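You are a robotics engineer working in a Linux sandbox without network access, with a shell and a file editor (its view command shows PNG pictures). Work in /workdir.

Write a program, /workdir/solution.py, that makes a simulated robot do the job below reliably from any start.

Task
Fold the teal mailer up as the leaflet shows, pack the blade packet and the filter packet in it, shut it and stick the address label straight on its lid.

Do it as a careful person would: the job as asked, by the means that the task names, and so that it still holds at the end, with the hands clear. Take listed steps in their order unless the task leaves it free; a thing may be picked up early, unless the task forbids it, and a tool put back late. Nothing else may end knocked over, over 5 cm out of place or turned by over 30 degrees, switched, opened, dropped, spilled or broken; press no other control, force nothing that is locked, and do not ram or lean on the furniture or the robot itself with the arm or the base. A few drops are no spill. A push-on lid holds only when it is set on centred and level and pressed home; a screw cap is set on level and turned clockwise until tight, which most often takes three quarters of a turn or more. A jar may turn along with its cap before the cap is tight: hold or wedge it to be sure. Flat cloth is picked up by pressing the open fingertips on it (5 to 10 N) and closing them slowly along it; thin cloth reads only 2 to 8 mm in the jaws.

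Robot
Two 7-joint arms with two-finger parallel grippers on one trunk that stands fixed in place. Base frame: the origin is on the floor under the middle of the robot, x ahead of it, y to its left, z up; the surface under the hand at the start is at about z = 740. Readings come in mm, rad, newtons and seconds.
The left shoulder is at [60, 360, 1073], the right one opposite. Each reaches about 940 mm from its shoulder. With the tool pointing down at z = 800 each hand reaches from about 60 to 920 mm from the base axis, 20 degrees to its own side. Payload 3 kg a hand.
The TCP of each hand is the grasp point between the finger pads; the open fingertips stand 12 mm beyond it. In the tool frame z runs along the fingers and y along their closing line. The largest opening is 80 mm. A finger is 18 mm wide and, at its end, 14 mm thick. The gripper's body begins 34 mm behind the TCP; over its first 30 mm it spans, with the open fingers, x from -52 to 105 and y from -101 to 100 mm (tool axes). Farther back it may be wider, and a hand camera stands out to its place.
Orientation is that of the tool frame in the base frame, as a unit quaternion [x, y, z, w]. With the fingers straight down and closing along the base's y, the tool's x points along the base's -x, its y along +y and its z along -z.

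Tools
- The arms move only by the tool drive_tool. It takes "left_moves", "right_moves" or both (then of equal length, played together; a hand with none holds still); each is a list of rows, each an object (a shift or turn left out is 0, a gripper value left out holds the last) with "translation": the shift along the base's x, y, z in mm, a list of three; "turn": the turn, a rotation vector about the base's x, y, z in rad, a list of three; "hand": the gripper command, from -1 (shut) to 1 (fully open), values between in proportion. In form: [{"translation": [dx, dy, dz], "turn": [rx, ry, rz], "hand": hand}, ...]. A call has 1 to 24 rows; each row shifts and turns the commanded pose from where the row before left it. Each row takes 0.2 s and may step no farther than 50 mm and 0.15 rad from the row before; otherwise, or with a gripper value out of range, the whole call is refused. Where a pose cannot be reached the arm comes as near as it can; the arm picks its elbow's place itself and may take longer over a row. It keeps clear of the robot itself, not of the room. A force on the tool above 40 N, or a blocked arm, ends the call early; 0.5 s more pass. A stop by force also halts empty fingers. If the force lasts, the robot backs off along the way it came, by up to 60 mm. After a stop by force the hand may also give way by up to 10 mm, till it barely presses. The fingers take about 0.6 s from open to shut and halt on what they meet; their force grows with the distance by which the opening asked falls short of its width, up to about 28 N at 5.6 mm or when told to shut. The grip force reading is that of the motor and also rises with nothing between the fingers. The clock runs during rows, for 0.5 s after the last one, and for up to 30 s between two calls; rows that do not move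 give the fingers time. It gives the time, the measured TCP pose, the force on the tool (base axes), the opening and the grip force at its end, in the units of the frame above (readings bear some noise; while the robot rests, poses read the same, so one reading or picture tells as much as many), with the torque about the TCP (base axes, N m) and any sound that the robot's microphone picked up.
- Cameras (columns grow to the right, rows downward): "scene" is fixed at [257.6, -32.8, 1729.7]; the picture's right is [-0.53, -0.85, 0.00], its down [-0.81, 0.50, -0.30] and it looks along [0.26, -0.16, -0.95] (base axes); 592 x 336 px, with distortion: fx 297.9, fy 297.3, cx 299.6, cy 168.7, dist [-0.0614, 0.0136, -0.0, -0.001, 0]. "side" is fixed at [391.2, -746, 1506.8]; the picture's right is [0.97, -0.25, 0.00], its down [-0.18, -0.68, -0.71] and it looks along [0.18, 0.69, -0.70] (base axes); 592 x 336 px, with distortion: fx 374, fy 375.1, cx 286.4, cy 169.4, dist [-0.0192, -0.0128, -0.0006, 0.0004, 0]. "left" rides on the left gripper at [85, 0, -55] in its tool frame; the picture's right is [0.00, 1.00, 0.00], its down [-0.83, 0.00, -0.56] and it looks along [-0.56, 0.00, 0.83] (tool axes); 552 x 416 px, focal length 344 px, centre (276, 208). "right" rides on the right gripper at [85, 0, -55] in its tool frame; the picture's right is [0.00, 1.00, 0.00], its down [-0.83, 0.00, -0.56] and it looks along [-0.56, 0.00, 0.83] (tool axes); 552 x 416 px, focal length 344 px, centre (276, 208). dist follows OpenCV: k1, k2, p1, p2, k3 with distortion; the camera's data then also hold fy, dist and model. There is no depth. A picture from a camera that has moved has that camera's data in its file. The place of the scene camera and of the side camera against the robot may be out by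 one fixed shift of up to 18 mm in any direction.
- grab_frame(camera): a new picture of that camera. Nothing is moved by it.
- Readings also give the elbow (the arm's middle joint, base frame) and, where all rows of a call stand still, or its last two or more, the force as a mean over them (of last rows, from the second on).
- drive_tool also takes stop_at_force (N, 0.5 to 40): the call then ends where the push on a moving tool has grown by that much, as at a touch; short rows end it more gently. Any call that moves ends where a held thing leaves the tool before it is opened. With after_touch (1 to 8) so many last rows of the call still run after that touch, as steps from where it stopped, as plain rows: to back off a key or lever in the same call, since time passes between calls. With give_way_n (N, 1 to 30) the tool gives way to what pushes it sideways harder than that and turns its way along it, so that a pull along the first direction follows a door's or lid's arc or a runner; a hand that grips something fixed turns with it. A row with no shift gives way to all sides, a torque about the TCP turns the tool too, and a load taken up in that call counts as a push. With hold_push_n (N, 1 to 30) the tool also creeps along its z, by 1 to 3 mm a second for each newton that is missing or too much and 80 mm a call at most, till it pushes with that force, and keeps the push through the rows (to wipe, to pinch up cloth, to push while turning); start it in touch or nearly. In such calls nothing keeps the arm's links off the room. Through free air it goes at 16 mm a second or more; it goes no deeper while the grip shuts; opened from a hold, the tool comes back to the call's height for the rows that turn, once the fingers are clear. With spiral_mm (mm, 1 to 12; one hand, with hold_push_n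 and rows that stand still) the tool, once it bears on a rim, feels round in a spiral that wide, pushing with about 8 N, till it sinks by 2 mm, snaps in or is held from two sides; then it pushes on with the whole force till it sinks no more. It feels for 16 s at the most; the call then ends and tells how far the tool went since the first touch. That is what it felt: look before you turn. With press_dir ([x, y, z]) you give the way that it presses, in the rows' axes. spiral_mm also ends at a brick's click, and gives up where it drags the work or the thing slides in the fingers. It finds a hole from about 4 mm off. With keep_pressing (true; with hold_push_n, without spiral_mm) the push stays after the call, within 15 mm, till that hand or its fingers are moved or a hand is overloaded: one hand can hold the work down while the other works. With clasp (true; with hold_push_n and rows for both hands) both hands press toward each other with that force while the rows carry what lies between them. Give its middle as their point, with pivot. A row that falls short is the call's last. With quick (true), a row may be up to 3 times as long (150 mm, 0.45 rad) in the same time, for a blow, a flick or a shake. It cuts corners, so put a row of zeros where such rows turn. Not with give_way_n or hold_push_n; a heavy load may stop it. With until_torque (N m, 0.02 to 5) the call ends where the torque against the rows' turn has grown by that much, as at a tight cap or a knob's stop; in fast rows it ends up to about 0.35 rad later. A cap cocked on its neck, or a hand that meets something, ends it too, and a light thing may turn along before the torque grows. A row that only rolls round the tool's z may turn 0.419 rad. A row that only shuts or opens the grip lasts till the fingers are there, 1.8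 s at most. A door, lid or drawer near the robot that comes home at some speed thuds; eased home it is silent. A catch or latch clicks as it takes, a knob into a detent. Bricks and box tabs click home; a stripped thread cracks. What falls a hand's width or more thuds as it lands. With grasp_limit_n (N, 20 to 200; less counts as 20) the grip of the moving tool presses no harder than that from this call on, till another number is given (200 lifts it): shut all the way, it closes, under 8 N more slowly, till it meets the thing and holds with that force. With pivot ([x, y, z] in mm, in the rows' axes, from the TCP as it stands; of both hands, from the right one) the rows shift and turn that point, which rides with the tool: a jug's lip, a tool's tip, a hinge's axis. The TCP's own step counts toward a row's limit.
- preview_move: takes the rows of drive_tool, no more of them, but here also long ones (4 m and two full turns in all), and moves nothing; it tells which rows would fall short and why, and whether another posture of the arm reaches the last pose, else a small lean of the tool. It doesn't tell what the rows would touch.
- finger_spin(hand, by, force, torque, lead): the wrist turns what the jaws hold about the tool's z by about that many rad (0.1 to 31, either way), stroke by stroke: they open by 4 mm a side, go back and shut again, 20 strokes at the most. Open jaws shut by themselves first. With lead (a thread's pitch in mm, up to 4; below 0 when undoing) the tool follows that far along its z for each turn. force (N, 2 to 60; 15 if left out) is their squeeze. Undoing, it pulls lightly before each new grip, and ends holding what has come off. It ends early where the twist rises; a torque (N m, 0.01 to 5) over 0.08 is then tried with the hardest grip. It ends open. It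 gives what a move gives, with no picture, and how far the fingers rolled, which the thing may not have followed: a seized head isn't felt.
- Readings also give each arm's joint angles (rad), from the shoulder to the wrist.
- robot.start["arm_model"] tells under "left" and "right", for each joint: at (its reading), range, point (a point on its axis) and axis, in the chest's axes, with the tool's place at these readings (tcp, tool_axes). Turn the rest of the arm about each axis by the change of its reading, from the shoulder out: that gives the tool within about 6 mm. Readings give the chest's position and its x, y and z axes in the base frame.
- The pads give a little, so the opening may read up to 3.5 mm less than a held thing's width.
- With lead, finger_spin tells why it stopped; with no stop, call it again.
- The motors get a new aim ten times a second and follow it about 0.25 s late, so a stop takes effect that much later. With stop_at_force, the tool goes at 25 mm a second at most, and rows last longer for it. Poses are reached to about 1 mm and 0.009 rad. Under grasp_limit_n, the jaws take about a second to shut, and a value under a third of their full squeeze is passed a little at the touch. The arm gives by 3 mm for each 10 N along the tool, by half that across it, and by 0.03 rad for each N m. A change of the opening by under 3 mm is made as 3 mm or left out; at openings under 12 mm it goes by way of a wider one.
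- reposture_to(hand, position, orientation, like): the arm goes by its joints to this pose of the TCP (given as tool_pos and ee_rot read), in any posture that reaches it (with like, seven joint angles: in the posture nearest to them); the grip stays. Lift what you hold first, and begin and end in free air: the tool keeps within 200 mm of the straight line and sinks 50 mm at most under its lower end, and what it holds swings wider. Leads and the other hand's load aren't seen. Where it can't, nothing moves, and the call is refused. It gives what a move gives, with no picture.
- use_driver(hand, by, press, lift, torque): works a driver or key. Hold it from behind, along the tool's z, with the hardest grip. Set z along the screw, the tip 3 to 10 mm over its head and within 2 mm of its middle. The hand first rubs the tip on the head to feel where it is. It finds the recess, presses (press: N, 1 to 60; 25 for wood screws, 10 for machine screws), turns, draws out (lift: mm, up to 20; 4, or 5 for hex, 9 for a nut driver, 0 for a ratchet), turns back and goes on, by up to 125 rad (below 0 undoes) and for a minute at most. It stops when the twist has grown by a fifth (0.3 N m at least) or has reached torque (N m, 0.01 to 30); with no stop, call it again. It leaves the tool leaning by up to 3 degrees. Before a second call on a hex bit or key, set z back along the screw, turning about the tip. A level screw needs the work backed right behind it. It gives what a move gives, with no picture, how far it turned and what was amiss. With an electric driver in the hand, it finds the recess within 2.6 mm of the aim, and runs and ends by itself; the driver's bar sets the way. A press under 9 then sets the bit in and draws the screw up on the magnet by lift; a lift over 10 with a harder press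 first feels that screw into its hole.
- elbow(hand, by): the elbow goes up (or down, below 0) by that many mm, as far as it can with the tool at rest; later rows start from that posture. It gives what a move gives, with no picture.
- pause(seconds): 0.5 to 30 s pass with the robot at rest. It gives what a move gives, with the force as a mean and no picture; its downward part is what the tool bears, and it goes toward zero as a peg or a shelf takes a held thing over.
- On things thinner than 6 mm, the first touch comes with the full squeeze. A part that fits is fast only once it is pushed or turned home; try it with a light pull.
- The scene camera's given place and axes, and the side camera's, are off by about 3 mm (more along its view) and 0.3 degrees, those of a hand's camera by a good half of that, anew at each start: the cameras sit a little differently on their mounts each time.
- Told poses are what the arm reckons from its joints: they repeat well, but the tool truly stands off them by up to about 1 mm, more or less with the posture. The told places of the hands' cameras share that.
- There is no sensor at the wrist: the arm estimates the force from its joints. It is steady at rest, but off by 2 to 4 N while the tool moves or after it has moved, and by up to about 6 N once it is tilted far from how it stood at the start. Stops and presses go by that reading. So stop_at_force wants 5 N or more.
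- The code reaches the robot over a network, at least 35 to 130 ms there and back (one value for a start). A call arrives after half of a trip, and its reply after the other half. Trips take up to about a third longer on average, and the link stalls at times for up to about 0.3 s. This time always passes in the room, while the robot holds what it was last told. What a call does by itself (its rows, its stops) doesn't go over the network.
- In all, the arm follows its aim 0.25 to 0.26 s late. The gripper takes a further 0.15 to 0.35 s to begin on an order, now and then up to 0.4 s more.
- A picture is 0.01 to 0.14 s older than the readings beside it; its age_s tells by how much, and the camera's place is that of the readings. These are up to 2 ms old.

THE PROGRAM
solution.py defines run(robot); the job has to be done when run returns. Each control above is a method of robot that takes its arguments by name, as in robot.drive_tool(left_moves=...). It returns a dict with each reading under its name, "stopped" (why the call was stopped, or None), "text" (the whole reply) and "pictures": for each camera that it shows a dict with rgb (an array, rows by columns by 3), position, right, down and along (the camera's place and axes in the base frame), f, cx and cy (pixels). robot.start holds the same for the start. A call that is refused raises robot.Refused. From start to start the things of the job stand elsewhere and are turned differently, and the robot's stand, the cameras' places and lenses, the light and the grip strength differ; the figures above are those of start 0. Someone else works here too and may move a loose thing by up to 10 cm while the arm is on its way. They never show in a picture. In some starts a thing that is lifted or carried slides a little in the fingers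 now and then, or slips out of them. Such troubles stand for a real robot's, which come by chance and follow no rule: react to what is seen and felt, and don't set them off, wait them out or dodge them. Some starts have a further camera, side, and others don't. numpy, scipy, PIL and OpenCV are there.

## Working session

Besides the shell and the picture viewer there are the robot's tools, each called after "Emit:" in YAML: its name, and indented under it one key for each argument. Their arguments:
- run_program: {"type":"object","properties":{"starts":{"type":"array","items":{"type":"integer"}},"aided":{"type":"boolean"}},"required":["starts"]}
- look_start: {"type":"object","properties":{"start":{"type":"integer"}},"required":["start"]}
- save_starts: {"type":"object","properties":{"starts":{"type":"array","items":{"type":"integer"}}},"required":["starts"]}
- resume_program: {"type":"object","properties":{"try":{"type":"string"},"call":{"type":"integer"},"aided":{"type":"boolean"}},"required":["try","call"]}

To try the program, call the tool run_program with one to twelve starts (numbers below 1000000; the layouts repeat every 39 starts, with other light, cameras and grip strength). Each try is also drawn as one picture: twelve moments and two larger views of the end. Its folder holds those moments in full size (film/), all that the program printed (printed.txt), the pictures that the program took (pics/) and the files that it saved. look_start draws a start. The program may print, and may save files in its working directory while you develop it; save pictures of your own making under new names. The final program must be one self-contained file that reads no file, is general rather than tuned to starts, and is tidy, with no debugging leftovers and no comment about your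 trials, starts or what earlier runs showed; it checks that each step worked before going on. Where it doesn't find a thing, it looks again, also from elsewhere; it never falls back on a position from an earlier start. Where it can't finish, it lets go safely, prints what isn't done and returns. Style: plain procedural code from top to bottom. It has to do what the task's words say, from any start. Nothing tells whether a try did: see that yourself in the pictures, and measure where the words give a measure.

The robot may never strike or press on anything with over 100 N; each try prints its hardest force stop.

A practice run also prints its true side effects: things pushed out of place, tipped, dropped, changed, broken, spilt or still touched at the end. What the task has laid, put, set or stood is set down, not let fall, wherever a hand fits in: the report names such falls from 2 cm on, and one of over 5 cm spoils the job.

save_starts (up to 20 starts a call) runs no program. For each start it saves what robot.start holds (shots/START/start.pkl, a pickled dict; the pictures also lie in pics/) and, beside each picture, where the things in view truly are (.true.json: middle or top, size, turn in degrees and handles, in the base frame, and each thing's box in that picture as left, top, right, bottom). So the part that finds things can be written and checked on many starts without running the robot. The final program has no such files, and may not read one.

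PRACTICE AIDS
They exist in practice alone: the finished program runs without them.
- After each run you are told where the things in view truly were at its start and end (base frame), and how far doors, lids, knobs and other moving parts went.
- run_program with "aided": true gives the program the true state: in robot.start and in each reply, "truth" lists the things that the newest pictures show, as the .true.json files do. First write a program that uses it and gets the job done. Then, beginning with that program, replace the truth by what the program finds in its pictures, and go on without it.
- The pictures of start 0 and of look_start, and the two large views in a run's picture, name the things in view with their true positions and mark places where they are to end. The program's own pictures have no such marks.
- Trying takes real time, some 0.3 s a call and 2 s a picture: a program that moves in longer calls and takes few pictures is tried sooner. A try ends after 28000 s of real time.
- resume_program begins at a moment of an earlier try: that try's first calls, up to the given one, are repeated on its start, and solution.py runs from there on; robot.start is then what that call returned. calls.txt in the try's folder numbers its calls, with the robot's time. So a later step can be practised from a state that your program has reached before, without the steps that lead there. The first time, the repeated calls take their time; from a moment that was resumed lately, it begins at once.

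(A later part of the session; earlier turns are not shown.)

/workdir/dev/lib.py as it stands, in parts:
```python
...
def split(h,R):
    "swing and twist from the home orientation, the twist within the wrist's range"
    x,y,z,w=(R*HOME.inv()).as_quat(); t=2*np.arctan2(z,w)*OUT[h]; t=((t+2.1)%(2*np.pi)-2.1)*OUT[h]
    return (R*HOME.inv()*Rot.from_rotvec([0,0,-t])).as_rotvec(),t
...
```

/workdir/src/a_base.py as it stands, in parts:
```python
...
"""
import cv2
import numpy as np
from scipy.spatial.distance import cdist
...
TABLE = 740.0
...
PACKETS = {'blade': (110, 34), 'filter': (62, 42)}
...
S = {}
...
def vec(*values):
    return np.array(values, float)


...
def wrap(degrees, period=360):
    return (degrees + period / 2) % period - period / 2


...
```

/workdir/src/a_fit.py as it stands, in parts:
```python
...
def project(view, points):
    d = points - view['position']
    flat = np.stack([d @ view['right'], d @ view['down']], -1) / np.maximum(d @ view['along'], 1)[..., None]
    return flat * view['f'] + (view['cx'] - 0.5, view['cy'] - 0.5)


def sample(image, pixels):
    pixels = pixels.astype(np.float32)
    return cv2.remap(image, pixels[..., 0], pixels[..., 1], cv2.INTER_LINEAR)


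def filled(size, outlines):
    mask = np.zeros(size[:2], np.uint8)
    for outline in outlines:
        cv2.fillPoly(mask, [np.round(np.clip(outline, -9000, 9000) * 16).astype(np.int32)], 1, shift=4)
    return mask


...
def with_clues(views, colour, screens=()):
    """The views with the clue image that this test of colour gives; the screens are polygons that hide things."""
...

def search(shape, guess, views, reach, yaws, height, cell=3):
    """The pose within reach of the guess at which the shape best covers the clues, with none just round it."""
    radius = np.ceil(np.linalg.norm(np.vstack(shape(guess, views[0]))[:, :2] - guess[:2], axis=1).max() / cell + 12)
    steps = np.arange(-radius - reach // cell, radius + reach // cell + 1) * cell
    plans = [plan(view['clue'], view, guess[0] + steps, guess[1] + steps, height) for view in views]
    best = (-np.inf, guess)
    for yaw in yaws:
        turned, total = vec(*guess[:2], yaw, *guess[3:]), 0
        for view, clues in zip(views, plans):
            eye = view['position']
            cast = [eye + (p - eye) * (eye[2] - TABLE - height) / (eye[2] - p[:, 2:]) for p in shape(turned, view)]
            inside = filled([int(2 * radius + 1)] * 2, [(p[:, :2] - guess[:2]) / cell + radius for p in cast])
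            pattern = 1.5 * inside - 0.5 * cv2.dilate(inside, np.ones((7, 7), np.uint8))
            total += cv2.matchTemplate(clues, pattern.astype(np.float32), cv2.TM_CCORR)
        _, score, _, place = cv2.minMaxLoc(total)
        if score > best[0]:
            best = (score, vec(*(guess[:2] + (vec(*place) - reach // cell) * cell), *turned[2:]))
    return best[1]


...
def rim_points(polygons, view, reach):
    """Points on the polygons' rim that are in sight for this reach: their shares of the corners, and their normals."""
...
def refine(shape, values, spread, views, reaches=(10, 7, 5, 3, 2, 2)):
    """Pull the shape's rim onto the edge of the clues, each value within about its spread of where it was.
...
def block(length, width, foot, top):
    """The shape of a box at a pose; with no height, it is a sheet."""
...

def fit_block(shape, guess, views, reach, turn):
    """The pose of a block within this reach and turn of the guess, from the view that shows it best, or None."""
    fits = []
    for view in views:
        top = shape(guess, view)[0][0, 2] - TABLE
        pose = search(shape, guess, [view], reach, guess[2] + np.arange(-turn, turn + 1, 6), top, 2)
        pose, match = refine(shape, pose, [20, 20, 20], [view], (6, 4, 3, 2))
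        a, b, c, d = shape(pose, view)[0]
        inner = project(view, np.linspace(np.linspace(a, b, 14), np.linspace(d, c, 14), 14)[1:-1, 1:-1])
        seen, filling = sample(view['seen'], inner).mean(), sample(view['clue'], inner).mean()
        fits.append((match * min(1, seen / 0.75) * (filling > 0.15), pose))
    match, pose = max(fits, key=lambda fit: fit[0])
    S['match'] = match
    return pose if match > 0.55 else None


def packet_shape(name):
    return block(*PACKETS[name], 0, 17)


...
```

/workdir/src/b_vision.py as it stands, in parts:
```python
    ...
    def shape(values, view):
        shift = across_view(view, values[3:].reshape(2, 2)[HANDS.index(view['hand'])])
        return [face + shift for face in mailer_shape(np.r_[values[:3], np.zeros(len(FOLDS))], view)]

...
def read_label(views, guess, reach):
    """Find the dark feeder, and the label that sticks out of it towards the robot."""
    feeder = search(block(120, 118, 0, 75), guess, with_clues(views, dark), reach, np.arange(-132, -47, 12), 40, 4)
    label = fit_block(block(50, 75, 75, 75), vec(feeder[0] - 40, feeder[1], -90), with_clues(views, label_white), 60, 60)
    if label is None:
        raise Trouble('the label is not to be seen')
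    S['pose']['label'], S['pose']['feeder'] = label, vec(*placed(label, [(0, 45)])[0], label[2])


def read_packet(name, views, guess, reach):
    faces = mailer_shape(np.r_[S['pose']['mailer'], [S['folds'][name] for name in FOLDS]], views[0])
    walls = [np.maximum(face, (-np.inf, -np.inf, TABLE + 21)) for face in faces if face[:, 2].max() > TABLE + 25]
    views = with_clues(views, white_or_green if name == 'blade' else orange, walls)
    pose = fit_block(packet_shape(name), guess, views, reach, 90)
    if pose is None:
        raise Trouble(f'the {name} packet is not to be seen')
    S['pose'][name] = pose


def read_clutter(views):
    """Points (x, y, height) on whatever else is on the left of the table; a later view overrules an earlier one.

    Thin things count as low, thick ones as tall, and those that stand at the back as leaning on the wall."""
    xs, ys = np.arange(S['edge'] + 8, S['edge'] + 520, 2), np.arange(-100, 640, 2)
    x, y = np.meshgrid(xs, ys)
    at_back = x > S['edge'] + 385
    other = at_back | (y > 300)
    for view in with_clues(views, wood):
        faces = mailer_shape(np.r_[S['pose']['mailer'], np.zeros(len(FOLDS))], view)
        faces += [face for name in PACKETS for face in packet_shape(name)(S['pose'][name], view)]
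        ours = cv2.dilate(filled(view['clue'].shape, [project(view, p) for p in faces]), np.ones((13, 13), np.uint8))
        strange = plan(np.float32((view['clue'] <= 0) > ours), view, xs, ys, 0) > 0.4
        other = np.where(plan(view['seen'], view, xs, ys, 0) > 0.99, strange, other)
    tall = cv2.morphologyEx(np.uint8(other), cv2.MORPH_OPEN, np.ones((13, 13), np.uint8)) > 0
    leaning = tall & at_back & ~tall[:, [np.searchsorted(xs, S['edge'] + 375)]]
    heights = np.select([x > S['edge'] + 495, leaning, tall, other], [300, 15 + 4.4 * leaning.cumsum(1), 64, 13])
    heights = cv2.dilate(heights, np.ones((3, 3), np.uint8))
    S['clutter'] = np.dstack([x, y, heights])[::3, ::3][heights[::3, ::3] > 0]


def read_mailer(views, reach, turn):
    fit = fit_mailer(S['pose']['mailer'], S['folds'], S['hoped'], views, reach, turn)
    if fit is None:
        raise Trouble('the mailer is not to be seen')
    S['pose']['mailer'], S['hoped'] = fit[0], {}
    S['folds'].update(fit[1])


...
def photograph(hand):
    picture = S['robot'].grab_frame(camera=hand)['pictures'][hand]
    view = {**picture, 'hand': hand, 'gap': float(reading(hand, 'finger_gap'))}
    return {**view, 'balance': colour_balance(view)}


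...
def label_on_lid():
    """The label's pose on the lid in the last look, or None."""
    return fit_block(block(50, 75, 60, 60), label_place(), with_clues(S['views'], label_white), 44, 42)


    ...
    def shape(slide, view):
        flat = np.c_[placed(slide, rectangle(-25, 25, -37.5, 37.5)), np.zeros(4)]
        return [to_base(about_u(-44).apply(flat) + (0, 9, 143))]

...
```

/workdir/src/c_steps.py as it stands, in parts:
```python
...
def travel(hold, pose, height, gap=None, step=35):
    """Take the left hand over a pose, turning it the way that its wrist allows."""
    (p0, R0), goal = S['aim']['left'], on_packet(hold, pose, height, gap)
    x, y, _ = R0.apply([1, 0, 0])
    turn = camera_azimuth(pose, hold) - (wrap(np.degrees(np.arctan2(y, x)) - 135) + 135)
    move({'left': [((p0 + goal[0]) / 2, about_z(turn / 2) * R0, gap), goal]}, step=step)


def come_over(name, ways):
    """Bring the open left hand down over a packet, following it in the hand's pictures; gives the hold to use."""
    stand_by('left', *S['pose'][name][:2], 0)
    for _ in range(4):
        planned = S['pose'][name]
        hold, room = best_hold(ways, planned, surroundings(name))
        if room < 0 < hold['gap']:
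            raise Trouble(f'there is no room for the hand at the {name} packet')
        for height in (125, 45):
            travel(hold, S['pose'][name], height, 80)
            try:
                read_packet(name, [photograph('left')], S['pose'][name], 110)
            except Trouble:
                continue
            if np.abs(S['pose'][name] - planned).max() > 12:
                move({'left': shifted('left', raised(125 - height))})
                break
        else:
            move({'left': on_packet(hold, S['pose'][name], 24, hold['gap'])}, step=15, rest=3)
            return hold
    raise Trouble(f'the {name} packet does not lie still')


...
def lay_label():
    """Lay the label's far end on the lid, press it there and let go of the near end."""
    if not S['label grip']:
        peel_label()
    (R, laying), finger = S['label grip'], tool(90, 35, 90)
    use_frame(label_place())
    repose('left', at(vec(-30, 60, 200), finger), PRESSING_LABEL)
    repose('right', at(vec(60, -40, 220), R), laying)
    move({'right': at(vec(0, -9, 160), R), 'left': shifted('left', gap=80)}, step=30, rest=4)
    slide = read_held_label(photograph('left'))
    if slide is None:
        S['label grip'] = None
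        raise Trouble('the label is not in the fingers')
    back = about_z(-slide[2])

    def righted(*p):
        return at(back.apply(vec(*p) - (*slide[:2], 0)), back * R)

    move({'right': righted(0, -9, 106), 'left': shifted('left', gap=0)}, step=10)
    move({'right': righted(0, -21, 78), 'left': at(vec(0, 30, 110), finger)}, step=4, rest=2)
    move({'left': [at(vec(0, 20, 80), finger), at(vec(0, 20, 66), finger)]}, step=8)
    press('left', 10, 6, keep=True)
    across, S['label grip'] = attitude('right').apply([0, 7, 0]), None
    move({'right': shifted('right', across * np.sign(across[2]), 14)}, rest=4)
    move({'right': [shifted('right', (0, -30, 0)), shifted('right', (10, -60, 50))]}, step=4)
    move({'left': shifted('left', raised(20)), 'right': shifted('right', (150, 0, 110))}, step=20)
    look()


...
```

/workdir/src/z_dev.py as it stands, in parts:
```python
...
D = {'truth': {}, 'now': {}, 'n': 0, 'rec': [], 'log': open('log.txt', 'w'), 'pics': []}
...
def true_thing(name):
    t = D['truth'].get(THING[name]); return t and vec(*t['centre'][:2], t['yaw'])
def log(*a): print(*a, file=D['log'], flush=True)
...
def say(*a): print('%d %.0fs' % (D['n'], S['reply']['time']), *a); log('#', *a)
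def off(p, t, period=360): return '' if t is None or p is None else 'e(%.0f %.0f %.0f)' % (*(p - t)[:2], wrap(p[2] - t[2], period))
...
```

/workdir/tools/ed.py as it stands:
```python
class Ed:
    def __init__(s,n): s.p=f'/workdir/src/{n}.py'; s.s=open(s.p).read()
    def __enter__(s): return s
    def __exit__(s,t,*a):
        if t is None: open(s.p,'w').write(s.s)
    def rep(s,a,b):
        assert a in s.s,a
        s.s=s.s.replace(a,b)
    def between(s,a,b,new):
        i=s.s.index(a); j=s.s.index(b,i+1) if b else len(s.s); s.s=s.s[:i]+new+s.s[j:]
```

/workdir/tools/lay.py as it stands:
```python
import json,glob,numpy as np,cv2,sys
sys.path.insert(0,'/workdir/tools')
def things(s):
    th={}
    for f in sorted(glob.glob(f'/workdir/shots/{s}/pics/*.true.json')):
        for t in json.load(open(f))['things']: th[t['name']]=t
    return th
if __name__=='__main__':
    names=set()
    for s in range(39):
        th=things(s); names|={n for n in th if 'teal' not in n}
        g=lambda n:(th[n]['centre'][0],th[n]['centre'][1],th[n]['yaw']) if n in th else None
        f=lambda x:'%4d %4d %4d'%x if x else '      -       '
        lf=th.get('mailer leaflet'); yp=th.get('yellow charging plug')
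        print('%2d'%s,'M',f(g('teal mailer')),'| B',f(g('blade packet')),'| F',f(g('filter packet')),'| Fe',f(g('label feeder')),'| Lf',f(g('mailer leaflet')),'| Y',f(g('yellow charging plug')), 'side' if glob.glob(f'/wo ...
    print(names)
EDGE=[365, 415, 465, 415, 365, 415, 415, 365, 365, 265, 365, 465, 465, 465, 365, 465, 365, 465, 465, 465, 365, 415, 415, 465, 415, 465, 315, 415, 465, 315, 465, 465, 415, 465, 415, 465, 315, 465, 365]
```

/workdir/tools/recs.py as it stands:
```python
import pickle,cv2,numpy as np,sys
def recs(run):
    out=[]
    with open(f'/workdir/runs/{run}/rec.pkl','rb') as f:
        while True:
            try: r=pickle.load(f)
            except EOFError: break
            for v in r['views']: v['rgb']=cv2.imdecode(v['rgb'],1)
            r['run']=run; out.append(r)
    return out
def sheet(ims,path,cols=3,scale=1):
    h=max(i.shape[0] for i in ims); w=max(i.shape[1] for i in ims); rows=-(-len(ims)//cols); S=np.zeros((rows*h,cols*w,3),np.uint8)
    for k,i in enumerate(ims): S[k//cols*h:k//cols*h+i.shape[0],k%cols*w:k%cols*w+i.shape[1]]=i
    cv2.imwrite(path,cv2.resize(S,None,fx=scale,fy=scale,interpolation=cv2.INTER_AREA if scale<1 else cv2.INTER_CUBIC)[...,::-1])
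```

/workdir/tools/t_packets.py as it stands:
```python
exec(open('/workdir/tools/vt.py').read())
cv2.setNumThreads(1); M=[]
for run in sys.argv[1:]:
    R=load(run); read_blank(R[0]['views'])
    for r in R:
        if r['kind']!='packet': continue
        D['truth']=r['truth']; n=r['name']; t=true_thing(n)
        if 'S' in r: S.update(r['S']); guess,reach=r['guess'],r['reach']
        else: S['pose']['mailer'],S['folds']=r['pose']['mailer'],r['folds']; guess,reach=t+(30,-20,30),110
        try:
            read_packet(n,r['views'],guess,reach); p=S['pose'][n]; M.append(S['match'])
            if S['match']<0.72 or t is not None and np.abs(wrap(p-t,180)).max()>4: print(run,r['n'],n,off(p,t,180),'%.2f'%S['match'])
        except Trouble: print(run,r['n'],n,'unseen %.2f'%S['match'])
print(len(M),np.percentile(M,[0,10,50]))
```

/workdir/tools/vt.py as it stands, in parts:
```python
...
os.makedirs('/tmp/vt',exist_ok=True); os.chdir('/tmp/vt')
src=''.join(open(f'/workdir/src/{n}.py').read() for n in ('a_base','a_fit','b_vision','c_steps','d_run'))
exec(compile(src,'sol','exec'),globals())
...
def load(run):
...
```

View /tmp/o.png

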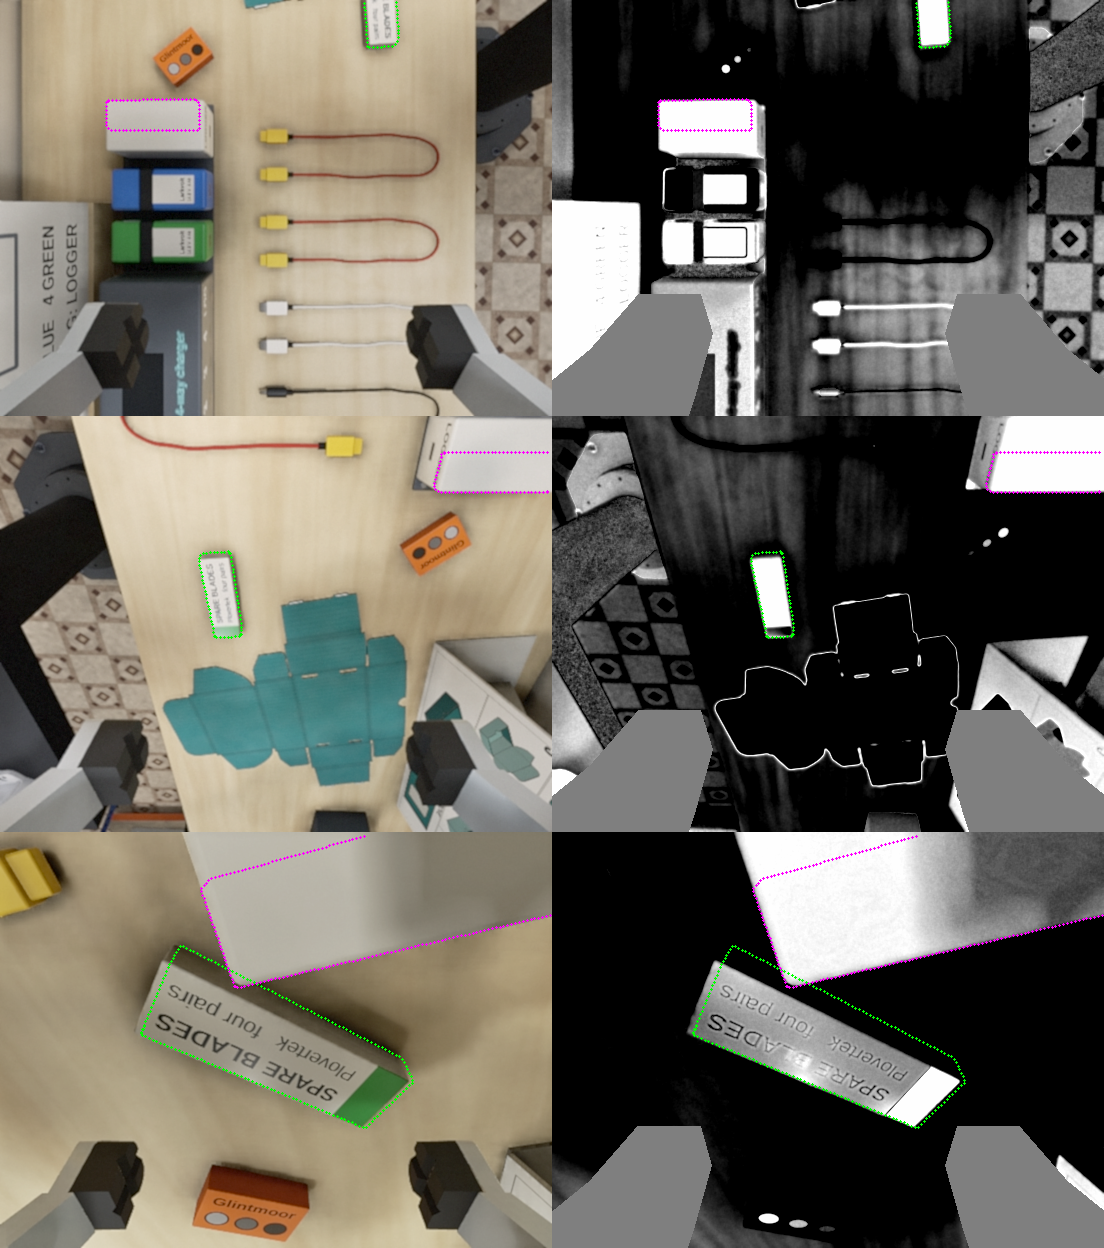

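```bash
cd /workdir; PYTHONPATH=tools python - <<'E'
from ed import Ed
with Ed('a_fit') as e:
    e.rep("def search(shape, guess, views, reach, yaws, height, cell=3):","def search(shape, guess, views, reach, yaws, height, cell=3, margin_weight=0.5):")
    e.rep("pattern = 1.5 * inside - 0.5 * cv2.dilate(inside, np.ones((7, 7), np.uint8))","pattern = inside - margin_weight * (cv2.dilate(inside, np.ones((7, 7), np.uint8)) - inside)")
    e.between("def fit_block","def packet_shape",'''def rated_block(shape, pose, view):
    """How well a block fits near this pose, and its exact pose; the corner of a larger thing rates low."""
    pose, match = refine(shape, pose, [20, 20, 20], [view], (6, 4, 3, 2))
    faces = shape(pose, view)
    a, b, c, d = faces[0]
    inner = project(view, np.linspace(np.linspace(a, b, 14), np.linspace(d, c, 14), 14)[1:-1, 1:-1])
    shares, normals = rim_points(faces, view, 3)
    if len(shares) == 0 or sample(view['clue'], inner).mean() < 0.12:
        return 0, pose
    overflow = (sample(view['clue'], (shares @ project(view, np.vstack(faces)) + 5 * normals)[None]) > 0.3).mean()
    return (match - overflow) * min(1, sample(view['seen'], inner).mean() / 0.75), pose


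def fit_block(shape, guess, views, reach, turn):
    """The pose of a block within this reach and turn of the guess, from the view that shows it best, or None."""
    fits, yaws = [], guess[2] + np.arange(-turn, turn + 1, 6)
    for view in views:
        untried, top = np.clip(2 * view['clue'], -1, 1), shape(guess, view)[0][0, 2] - TABLE
        for _ in range(3):
            pose = search(shape, guess, [{**view, 'clue': untried}], reach, yaws, top, 2, 1.2)
            fits.append(rated_block(shape, pose, view))
            if fits[-1][0] > 0.7:
                break
            untried *= 1 - filled(untried.shape, [project(view, face) for face in shape(pose, view)])
    match, pose = max(fits, key=lambda fit: fit[0])
    S['match'] = match
    return pose if match > 0.45 else None


''')
with Ed('c_steps') as e:
    e.rep("""        for height in (125, 45):
            travel(hold, S['pose'][name], height, 80)
            try:
                read_packet(name, [photograph('left')], S['pose'][name], 110)
            except Trouble:
                continue
""","""        for height in (125, 45):
            travel(hold, S['pose'][name], height, 80)
            try:
                read_packet(name, [photograph('left')], S['pose'][name], 110)
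            except Trouble:
                if height == 45 and S['pose'][name] is planned:
                    raise
""")
E
ls -d runs/05[5-9]* runs/06* | wc -l; R=$(cd runs; ls -d 056* 057* 059* 062* | tr '\n' ' '); (OMP_NUM_THREADS=1 timeout 560 python tools/t_packets.py $(echo $R | cut -d' ' -f1-17) > /tmp/a.txt 2>&1 &  OMP_NUM_THREADS=1 timeout 560 python tools/t_packets.py $(echo $R | cut -d' ' -f18-) > /tmp/b.txt 2>&1; wait); cat /tmp/a.txt /tmp/b.txt | grep -v "start156 [2-9]"
```

```text
41
056_start77 14 blade e(-4 2 -0) 0.91
057_start107 42 filter unseen 0.34
057_start107 61 filter unseen 0.00
057_start107 439 blade e(-0 5 -0) 0.92
057_start107 459 filter e(1 5 -0) 0.97
057_start113 397 blade e(-2 8 1) 1.00
057_start113 400 blade unseen 0.00
057_start113 405 blade unseen 0.37
057_start113 415 blade e(-3 8 -0) 0.96
057_start113 435 filter e(-2 6 0) 1.00
057_start87 11 blade e(5 -1 -0) 0.77
057_start87 11 filter e(6 3 0) 1.00
057_start87 14 blade e(2 -5 -0) 0.82
057_start87 16 blade e(-3 3 -0) 0.71
057_start87 32 filter e(-2 5 1) 0.76
057_start92 421 blade e(1 -7 -1) 0.97
057_start92 441 filter e(2 4 0) 0.93
059_start126 435 filter e(-0 5 1) 0.97
92 [0.70987654 0.81316638 0.94947589]
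059_start146 397 blade e(0 7 -0) 1.00
059_start146 417 filter e(-0 5 0) 0.92
059_start79 408 blade e(-0 5 -1) 0.86
059_start80 383 blade e(1 5 0) 0.97
059_start80 403 filter e(3 4 0) 0.94
059_start81 423 blade e(2 6 0) 0.92
059_start81 443 filter e(2 6 1) 0.97
059_start82 403 blade e(-0 -6 -0) 0.96
062_start156 14 blade unseen 0.20
062_start156 16 blade unseen -0.56
062_start162 14 blade e(1 -4 -1) 0.86
062_start163 14 blade e(-2 1 0) 0.71
062_start163 16 blade unseen 0.38
062_start163 22 blade e(-2 1 0) 0.72
062_start163 24 blade unseen -0.22
062_start163 37 blade e(1 7 -5) 0.57
062_start163 40 blade e(0 5 -0) 0.95
062_start163 43 blade e(-2 1 0) 0.71
062_start163 45 blade unseen 0.27
062_start163 53 blade e(-2 1 0) 0.71
062_start163 55 blade unseen 0.27
062_start163 66 blade e(1 7 -5) 0.57
062_start163 69 blade e(-2 1 0) 0.71
062_start163 71 blade unseen 0.27
062_start163 83 blade e(0 7 -3) 0.63
062_start163 86 blade e(-2 1 0) 0.71
062_start163 88 blade unseen 0.28
062_start163 96 blade e(-2 1 0) 0.72
062_start163 98 blade unseen 0.30
062_start163 109 blade e(0 7 -5) 0.56
062_start163 112 blade e(0 5 -0) 0.97
062_start163 115 blade e(-3 1 0) 0.71
062_start163 117 blade unseen 0.26
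062_start163 123 blade e(-2 1 0) 0.71
062_start163 125 blade unseen 0.28
062_start163 136 blade e(0 6 -4) 0.60
062_start163 139 blade e(-3 1 0) 0.71
062_start163 141 blade unseen 0.28
062_start163 147 blade e(-2 1 0) 0.71
062_start163 149 blade unseen 0.27
062_start163 161 blade e(1 9 -7) 0.53
062_start163 164 blade e(-1 5 0) 0.89
062_start167 16 blade e(-7 -4 0) 0.52
062_start167 26 blade e(4 5 0) 0.60
062_start168 352 blade e(1 -5 -0) 0.81
062_start168 389 filter e(1 7 0) 0.91
062_start169 11 blade e(2 1 -0) 0.63
182 [0.52112676 0.71582496 0.95804931]
```

```bash
cd /workdir; cat > /tmp/v.py <<'E'
exec(open('/workdir/tools/vt.py').read())
ims=[]
for run,ns in (('062_start163',(43,45,37)),('062_start167',(16,26)),('062_start169',(11,))):
    R=load(run)
    for r in R:
        if r['kind']=='packet' and r['name']=='blade' and r['n'] in ns:
            S.update(r['S']); D['truth']=r['truth']
            v=with_clues(r['views'],white_or_green)[0]
            t=true_thing('blade'); sh=packet_shape('blade')
            c=cv2.GaussianBlur(v['rgb'].astype(np.float32),(0,0),0.6)*v['balance']; q=c[...,2]/(c[...,0]+1)
            print(run,r['n'],v['balance'],rated_block(sh,t,v))
            cm=cv2.applyColorMap(np.uint8(np.clip((q-0.5)/0.5,0,1)*255),cv2.COLORMAP_TURBO)[...,::-1]
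            ims+=[v['rgb'],cm]
sheet(ims,'/tmp/o.png',4,0.6)
E
OMP_NUM_THREADS=1 python /tmp/v.py
```

```text
062_start163 37 [1.0209626 1.        1.014    ] (0, array([698., 198., 137.]))
062_start163 43 [1.0067441 1.        1.02     ] (np.float64(0.7044334975369458), array([695.73348935, 199.35561412, 137.1018311 ]))
062_start163 45 [0.999     1.        1.0316129] (np.float64(0.4810996563573883), array([696.18720491, 199.35783178, 137.15348006]))
062_start167 16 [0.972071  1.        1.0094118] (np.float64(0.2830188679245283), array([612.51068297, 259.40938407, -33.33821497]))
062_start167 26 [1.0018462  1.         0.95779413] (np.float64(0.4189814627170563), array([638.15036682, 272.28535695, -32.51878748]))
062_start169 11 [0.9491304 1.        1.0457778] (np.float64(0.6293800539083558), array([841.97566002, 195.20827977,  26.53904808]))
```

View /tmp/o.png

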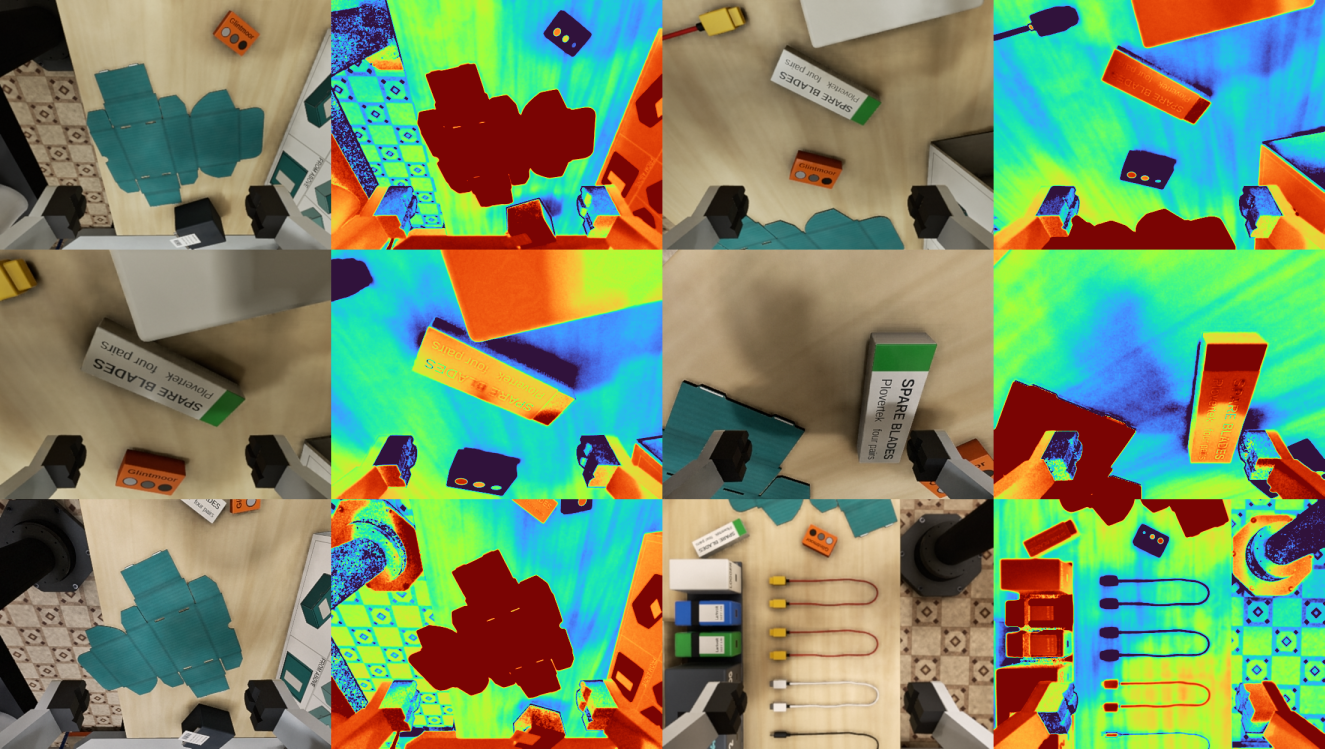

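```bash
cd /workdir; PYTHONPATH=tools python - <<'E'
from ed import Ed
with Ed('a_fit') as e:
    e.between("def fit_block","def packet_shape",'''def fit_block(shapes, guess, views, reach, turn):
    """The pose of a block within this reach and turn of the guess, by the shape and view that fit best, or None."""
    fits, yaws = [(0, None)], guess[2] + np.arange(-turn, turn + 1, 6)
    for shape, view in product(shapes, views):
        untried, top = np.clip(2 * view['clue'], -1, 1), shape(guess, view)[0][0, 2] - TABLE
        for _ in range(3):
            pose = search(shape, guess, [{**view, 'clue': untried}], reach, yaws, top, 2, 1.2)
            fits.append(rated_block(shape, pose, view))
            if fits[-1][0] > 0.7:
                break
            untried *= 1 - filled(untried.shape, [project(view, face) for face in shape(pose, view)])
        if fits[-1][0] > 0.88:
            break
    match, pose = max(fits, key=lambda fit: fit[0])
    S['match'] = match
    return pose if match > 0.45 else None


''')
    e.rep("""def packet_shape(name):
    return block(*PACKETS[name], 0, 17)
""","""def packet_shapes(name):
    \"\"\"A packet as a whole, and its top alone, for the sides may take on the table's colour.\"\"\"
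    return [block(*PACKETS[name], foot, 17) for foot in (0, 17)]
""")
with Ed('a_base') as e: e.rep("import cv2\n","from itertools import product\n\nimport cv2\n")
with Ed('b_vision') as e:
    e.rep("fit_block(packet_shape(name),","fit_block(packet_shapes(name),")
    e.rep("packet_shape(name)(S","packet_shapes(name)[0](S")
    e.rep("""    label = fit_block(block(50, 75, 75, 75), vec(feeder[0] - 40, feeder[1], -90), with_clues(views, label_white), 60, 60)
""","""    guess = vec(feeder[0] - 40, feeder[1], -90)
    label = fit_block([block(50, 75, 75, 75)], guess, with_clues(views, label_white), 60, 60)
""")
    e.rep("fit_block(block(50, 75, 60, 60),","fit_block([block(50, 75, 60, 60)],")
E
cat > tools/t_labels.py <<'E'
exec(open('/workdir/tools/vt.py').read())
cv2.setNumThreads(1); M=[]
for run in sys.argv[1:]:
    R=load(run)
    for r in R:
        if 'S' not in r: continue
        D['truth']=r['truth']; S.update(r['S']); t=true_thing('label')
        if r['kind']=='label':
            try:
                read_label(r['views'],r['guess'],r['reach']); p=S['pose']['label']; M.append(S['match'])
                if S['match']<0.72 or t is not None and np.abs(wrap(p-t)).max()>4: print(run,r['n'],off(p,t),'%.2f'%S['match'])
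            except Trouble: print(run,r['n'],'unseen %.2f'%S['match'])
        if r['kind']=='mailer' and (r['S']['folds']|r['S']['hoped'])['lid']>70:
            read_mailer(r['views'],r['reach'],r['turn']); S['views']=r['views']; p=label_on_lid(); print(run,r['n'],'lid',off(p,t),'%.2f'%S['match'])
print(len(M),np.percentile(M,[0,10,50]))
E
R=$(cd runs; ls -d 056* 057* 059* 062* | tr '\n' ' '); export OMP_NUM_THREADS=1; (timeout 560 python tools/t_packets.py $(echo $R | cut -d' ' -f1-20) > /tmp/a.txt 2>&1;timeout 200 python tools/t_labels.py $R > /tmp/c.txt 2>&1 ) &  timeout 560 python tools/t_packets.py $(echo $R | cut -d' ' -f21-) > /tmp/b.txt 2>&1; wait; cat /tmp/a.txt /tmp/b.txt | grep -v "start156 [2-9]" | grep -v " [34][0-9][0-9] .* 0.9"; cat /tmp/c.txt
```

```text
056_start77 14 blade e(-4 2 -0) 0.91
057_start107 42 filter e(-8 -12 -89) 0.60
057_start107 61 filter unseen 0.00
057_start113 397 blade e(-2 8 1) 1.00
057_start113 400 blade unseen 0.00
057_start113 405 blade unseen 0.37
057_start113 435 filter e(-2 6 0) 1.00
057_start87 11 blade e(7 2 -0) 0.92
057_start87 11 filter e(6 3 0) 1.00
057_start87 16 blade e(-3 3 -0) 0.71
057_start87 32 filter e(-2 5 1) 0.76
059_start146 397 blade e(0 7 -0) 1.00
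059_start79 408 blade e(0 -6 -0) 0.88
059_start80 383 blade e(1 -6 0) 0.88
137 [0.59922137 0.869375   0.96644295]
062_start156 14 blade unseen 0.20
062_start156 16 blade unseen 0.00
062_start163 11 blade e(-1 6 -0) 1.00
062_start163 16 blade unseen 0.38
062_start163 24 blade unseen 0.00
062_start163 40 blade e(0 5 -0) 0.95
062_start163 112 blade e(0 5 -0) 0.97
062_start163 117 blade e(-2 1 -0) 0.70
062_start163 164 blade e(-1 5 0) 0.89
062_start164 11 blade e(1 4 -0) 0.97
062_start167 16 blade e(-8 -4 0) 0.66
062_start167 26 blade e(4 2 -0) 0.97
062_start168 11 filter e(1 5 -0) 0.93
062_start168 352 blade e(1 -5 -0) 0.81
147 [0.65648855 0.85108225 0.96491228]
057_start107 11 e(-1 0 -0) 0.65
057_start113 470 lid  0.00
057_start113 500 lid e(-2 2 2) 1.00
057_start113 545 lid e(-2 2 2) 1.00
057_start92 476 lid  0.00
057_start92 506 lid e(1 -1 2) 1.00
057_start92 551 lid e(1 -1 2) 1.00
059_start126 470 lid  0.00
059_start126 500 lid e(-1 0 2) 1.00
059_start126 545 lid e(-1 -0 2) 1.00
059_start146 11 e(-3 0 0) 0.58
059_start146 452 lid  0.00
059_start146 466 lid  0.00
059_start146 480 lid  0.00
059_start146 494 lid  0.00
059_start146 508 lid  0.00
059_start79 463 lid  0.00
059_start79 493 lid e(-1 1 2) 1.00
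059_start79 538 lid e(-2 1 1) 1.00
059_start80 438 lid  0.00
059_start80 472 lid e(2 -1 2) 1.00
059_start80 517 lid e(1 -1 2) 1.00
059_start81 478 lid  0.00
059_start81 493 lid  0.00
059_start81 508 lid  0.00
059_start81 523 lid  0.00
059_start81 538 lid  0.00
059_start82 458 lid  0.00
059_start82 473 lid  0.00
059_start82 488 lid  0.00
059_start82 502 lid  0.00
059_start82 517 lid  0.00
062_start168 424 lid  0.00
062_start168 458 lid e(-0 1 2) 1.00
062_start168 503 lid e(-1 2 2) 1.00
40 [0.57589282 0.865      0.94635011]
```

```bash
cd /workdir; awk '$1>=435 && $1<=446' runs/062_start168/log.txt | cut -c1-200; awk '$1>=448 && $1<=460' runs/059_start80/log.txt | cut -c1-160;  grep -c REFUSED runs/05[79]*/log.txt runs/062*/log.txt | grep -v ":0"; tools/mkdev
```

```text
435 921s lay_label/peel_label:1611 | r(-0 -10 124) F(2 -1 0) g0.5 q0.3,0.5,-0.2,2.1,-2.1,0.5,0.6 | box(-338 -132) y86 z1 t0 | o+=90 t+=89 i+=90 w+=91 fe-=90 be-=90 o-=90 t-=89 i-=90 w-=93 
436 922s lay_label/peel_label:1612 | r(-1 -11 199) F(2 -1 0) g0.5 q0.3,0.3,-0.3,2.1,-2.0,0.4,0.4 | box(-338 -132) y86 z1 t0 | fe+=90 be+=90 o+=90 t+=89 i+=90 w+=91 fe-=90 o-=90 t-=89 i-=90 
437 925s from_any/attempt:321 | l(-30 60 199) F(1 -0 -0) g79.8 q0.3,0.9,0.3,1.1,0.0,1.8,-2.6 | box(21 1) y86 z1 t0 | fr=89 li=91 tu=88 fe+=90 be+=90 o+=90 t+=89 i+=90 w+=91 t-=89 
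438 from_any/attempt:321 REFUSED reposture_to was refused: it found no way there; nothing moved
439 from_any/attempt:321 REFUSED reposture_to was refused: it found no way there; nothing moved
440 from_any/attempt:321 REFUSED reposture_to was refused: it found no way there; nothing moved
441 from_any/attempt:321 REFUSED reposture_to was refused: it found no way there; nothing moved
442 928s from_any/attempt:321 | r(60 -40 255) F(3 -0 -1) g0.5 q0.3,0.1,0.6,2.3,-1.2,1.2,0.3 | box(21 1) y86 z1 t0 | fr=89 ba=91 li=91 tu=88 fe+=90 be+=90 o+=90 t+=89 i+=90 w+=91 t-=89 
443 930s _run_code/lay_label:1623 | l(-30 60 200) F(2 -0 0) g79.8 q0.3,0.9,0.3,1.1,0.0,1.8,-2.6 | r(-0 -9 160) F(3 -1 -1) g0.5 q0.4,0.5,0.6,2.1,-1.3,1.3,0.5 | box(21 1) y86 z1 t0 | fr=89 ba=91 li=91 t
445 932s _run_code/lay_label:1633 | l(-30 60 200) F(3 -1 -2) g0.0 q0.3,0.9,0.3,1.1,0.0,1.8,-2.6 | r(3 -8 106) F(2 -1 -0) g0.5 q0.4,0.6,0.5,2.0,-1.4,1.3,0.6 | box(21 1) y86 z1 t0 | fr=89 ba=91 li=91 tu
446 937s _run_code/lay_label:1634 | l(-2 31 113) F(2 -0 0) g0.0 q0.3,0.9,0.3,1.2,0.0,1.6,-2.6 | r(5 -20 80) F(2 0 -0) g0.5 q0.4,0.6,0.5,2.0,-1.4,1.3,0.6 | box(21 1) y86 z1 t0 | fr=89 ba=91 li=91 tu=88
448 938s lay_label/peel_label:1603 | r(-1 -9 125) F(-3 0 3) g0.4 q0.2,0.7,-0.2,1.7,-2.2,0.3,0.6 | box(-381 -158) y86 z1 t0 | fe+=90 be+=90 o+=90 t+=89 i+=90 w+=
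449 939s lay_label/peel_label:1603 | r(-1 -10 125) F(-3 0 3) g0.4 q0.2,0.7,-0.2,1.7,-2.2,0.3,0.6 | box(-381 -158) y86 z1 t0 | fe+=90 be+=90 o+=90 t+=89 i+=90 w+
450 940s lay_label/peel_label:1604 | r(0 -9 200) F(-2 1 4) g0.4 q0.3,0.5,-0.3,1.8,-2.0,0.2,0.4 | box(-381 -158) y86 z1 t0 | li=91 fe+=90 be+=90 o+=90 t+=89 i+=9
451 942s from_any/attempt:321 | l(-29 60 200) F(-0 0 0) g79.6 q0.3,0.9,0.3,1.1,0.0,1.8,-2.6 | box(20 -1) y86 z1 t0 | fr=89 li=91 tu=88 fe+=90 be+=90 o+=90 t+=89
452 from_any/attempt:321 REFUSED reposture_to was refused: it found no way there; nothing moved
453 from_any/attempt:321 REFUSED reposture_to was refused: it found no way there; nothing moved
454 from_any/attempt:321 REFUSED reposture_to was refused: it found no way there; nothing moved
455 from_any/attempt:321 REFUSED reposture_to was refused: it found no way there; nothing moved
456 945s from_any/attempt:321 | r(60 -40 255) F(-2 2 3) g0.4 q0.4,0.1,0.5,2.3,-1.2,1.2,0.3 | box(20 -1) y86 z1 t0 | fr=89 ba=91 li=91 tu=88 fe+=90 be+=90 o+=90 
457 948s _run_code/lay_label:1614 | l(-30 60 200) F(0 1 1) g79.6 q0.3,0.9,0.3,1.1,0.0,1.8,-2.6 | r(-0 -10 160) F(-1 -1 5) g0.4 q0.4,0.5,0.6,2.0,-1.3,1.3,0.5 | b
459 950s _run_code/lay_label:1621 | l(-30 60 200) F(-0 1 1) g0.0 q0.3,0.9,0.3,1.1,0.0,1.8,-2.6 | r(-2 -9 106) F(-0 0 5) g0.4 q0.4,0.6,0.5,2.0,-1.4,1.3,0.6 | box
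460 955s _run_code/lay_label:1622 | l(-2 31 113) F(-0 0 -1) g0.0 q0.3,0.9,0.3,1.2,0.0,1.6,-2.6 | r(-1 -21 79) F(-1 2 4) g0.4 q0.4,0.6,0.5,2.0,-1.4,1.3,0.6 | box
runs/057_start87/log.txt:4
runs/059_start126/log.txt:1
runs/059_start146/log.txt:13
runs/059_start80/log.txt:4
runs/059_start82/log.txt:1
runs/062_start168/log.txt:4
1839 solution.py
```

```bash
cd /workdir; sed -i "s/at(vec(60, -40, 220), R), laying/at(vec(110, -50, 245), R), laying/" src/c_steps.py; PYTHONPATH=tools python - <<'E'
from ed import Ed
with Ed('z_dev') as e:
    e.rep("_run = run\n","""import builtins
def print(*a, **k):
    s = ' '.join(map(str, a)).replace('the force on the tool passed its limit at', 'F').split(' (the readings')[0].split('; the commanded')[0]
    if 'no way there' not in s: builtins.print(s[:170], **k)
_run = run
""")
    # keep the shown output short: routine looks go to the log only
    e.rep("    say(traceback.extract_stack()[-5].name[:12],","    (say if e or S['match'] < 0.62 or bad and 'be' not in bad else lambda *a: log('#', *a))(traceback.extract_stack()[-5].name[:12],")
    e.rep("np.abs(wrap(p - t, 180)).max() > 5 or S['match'] < 0.7 or","np.abs(wrap(p - t, 180)).max() > 8 or S['match'] < 0.7 or")
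E
tools/mkdev
```

```text
1843 solution.py
```

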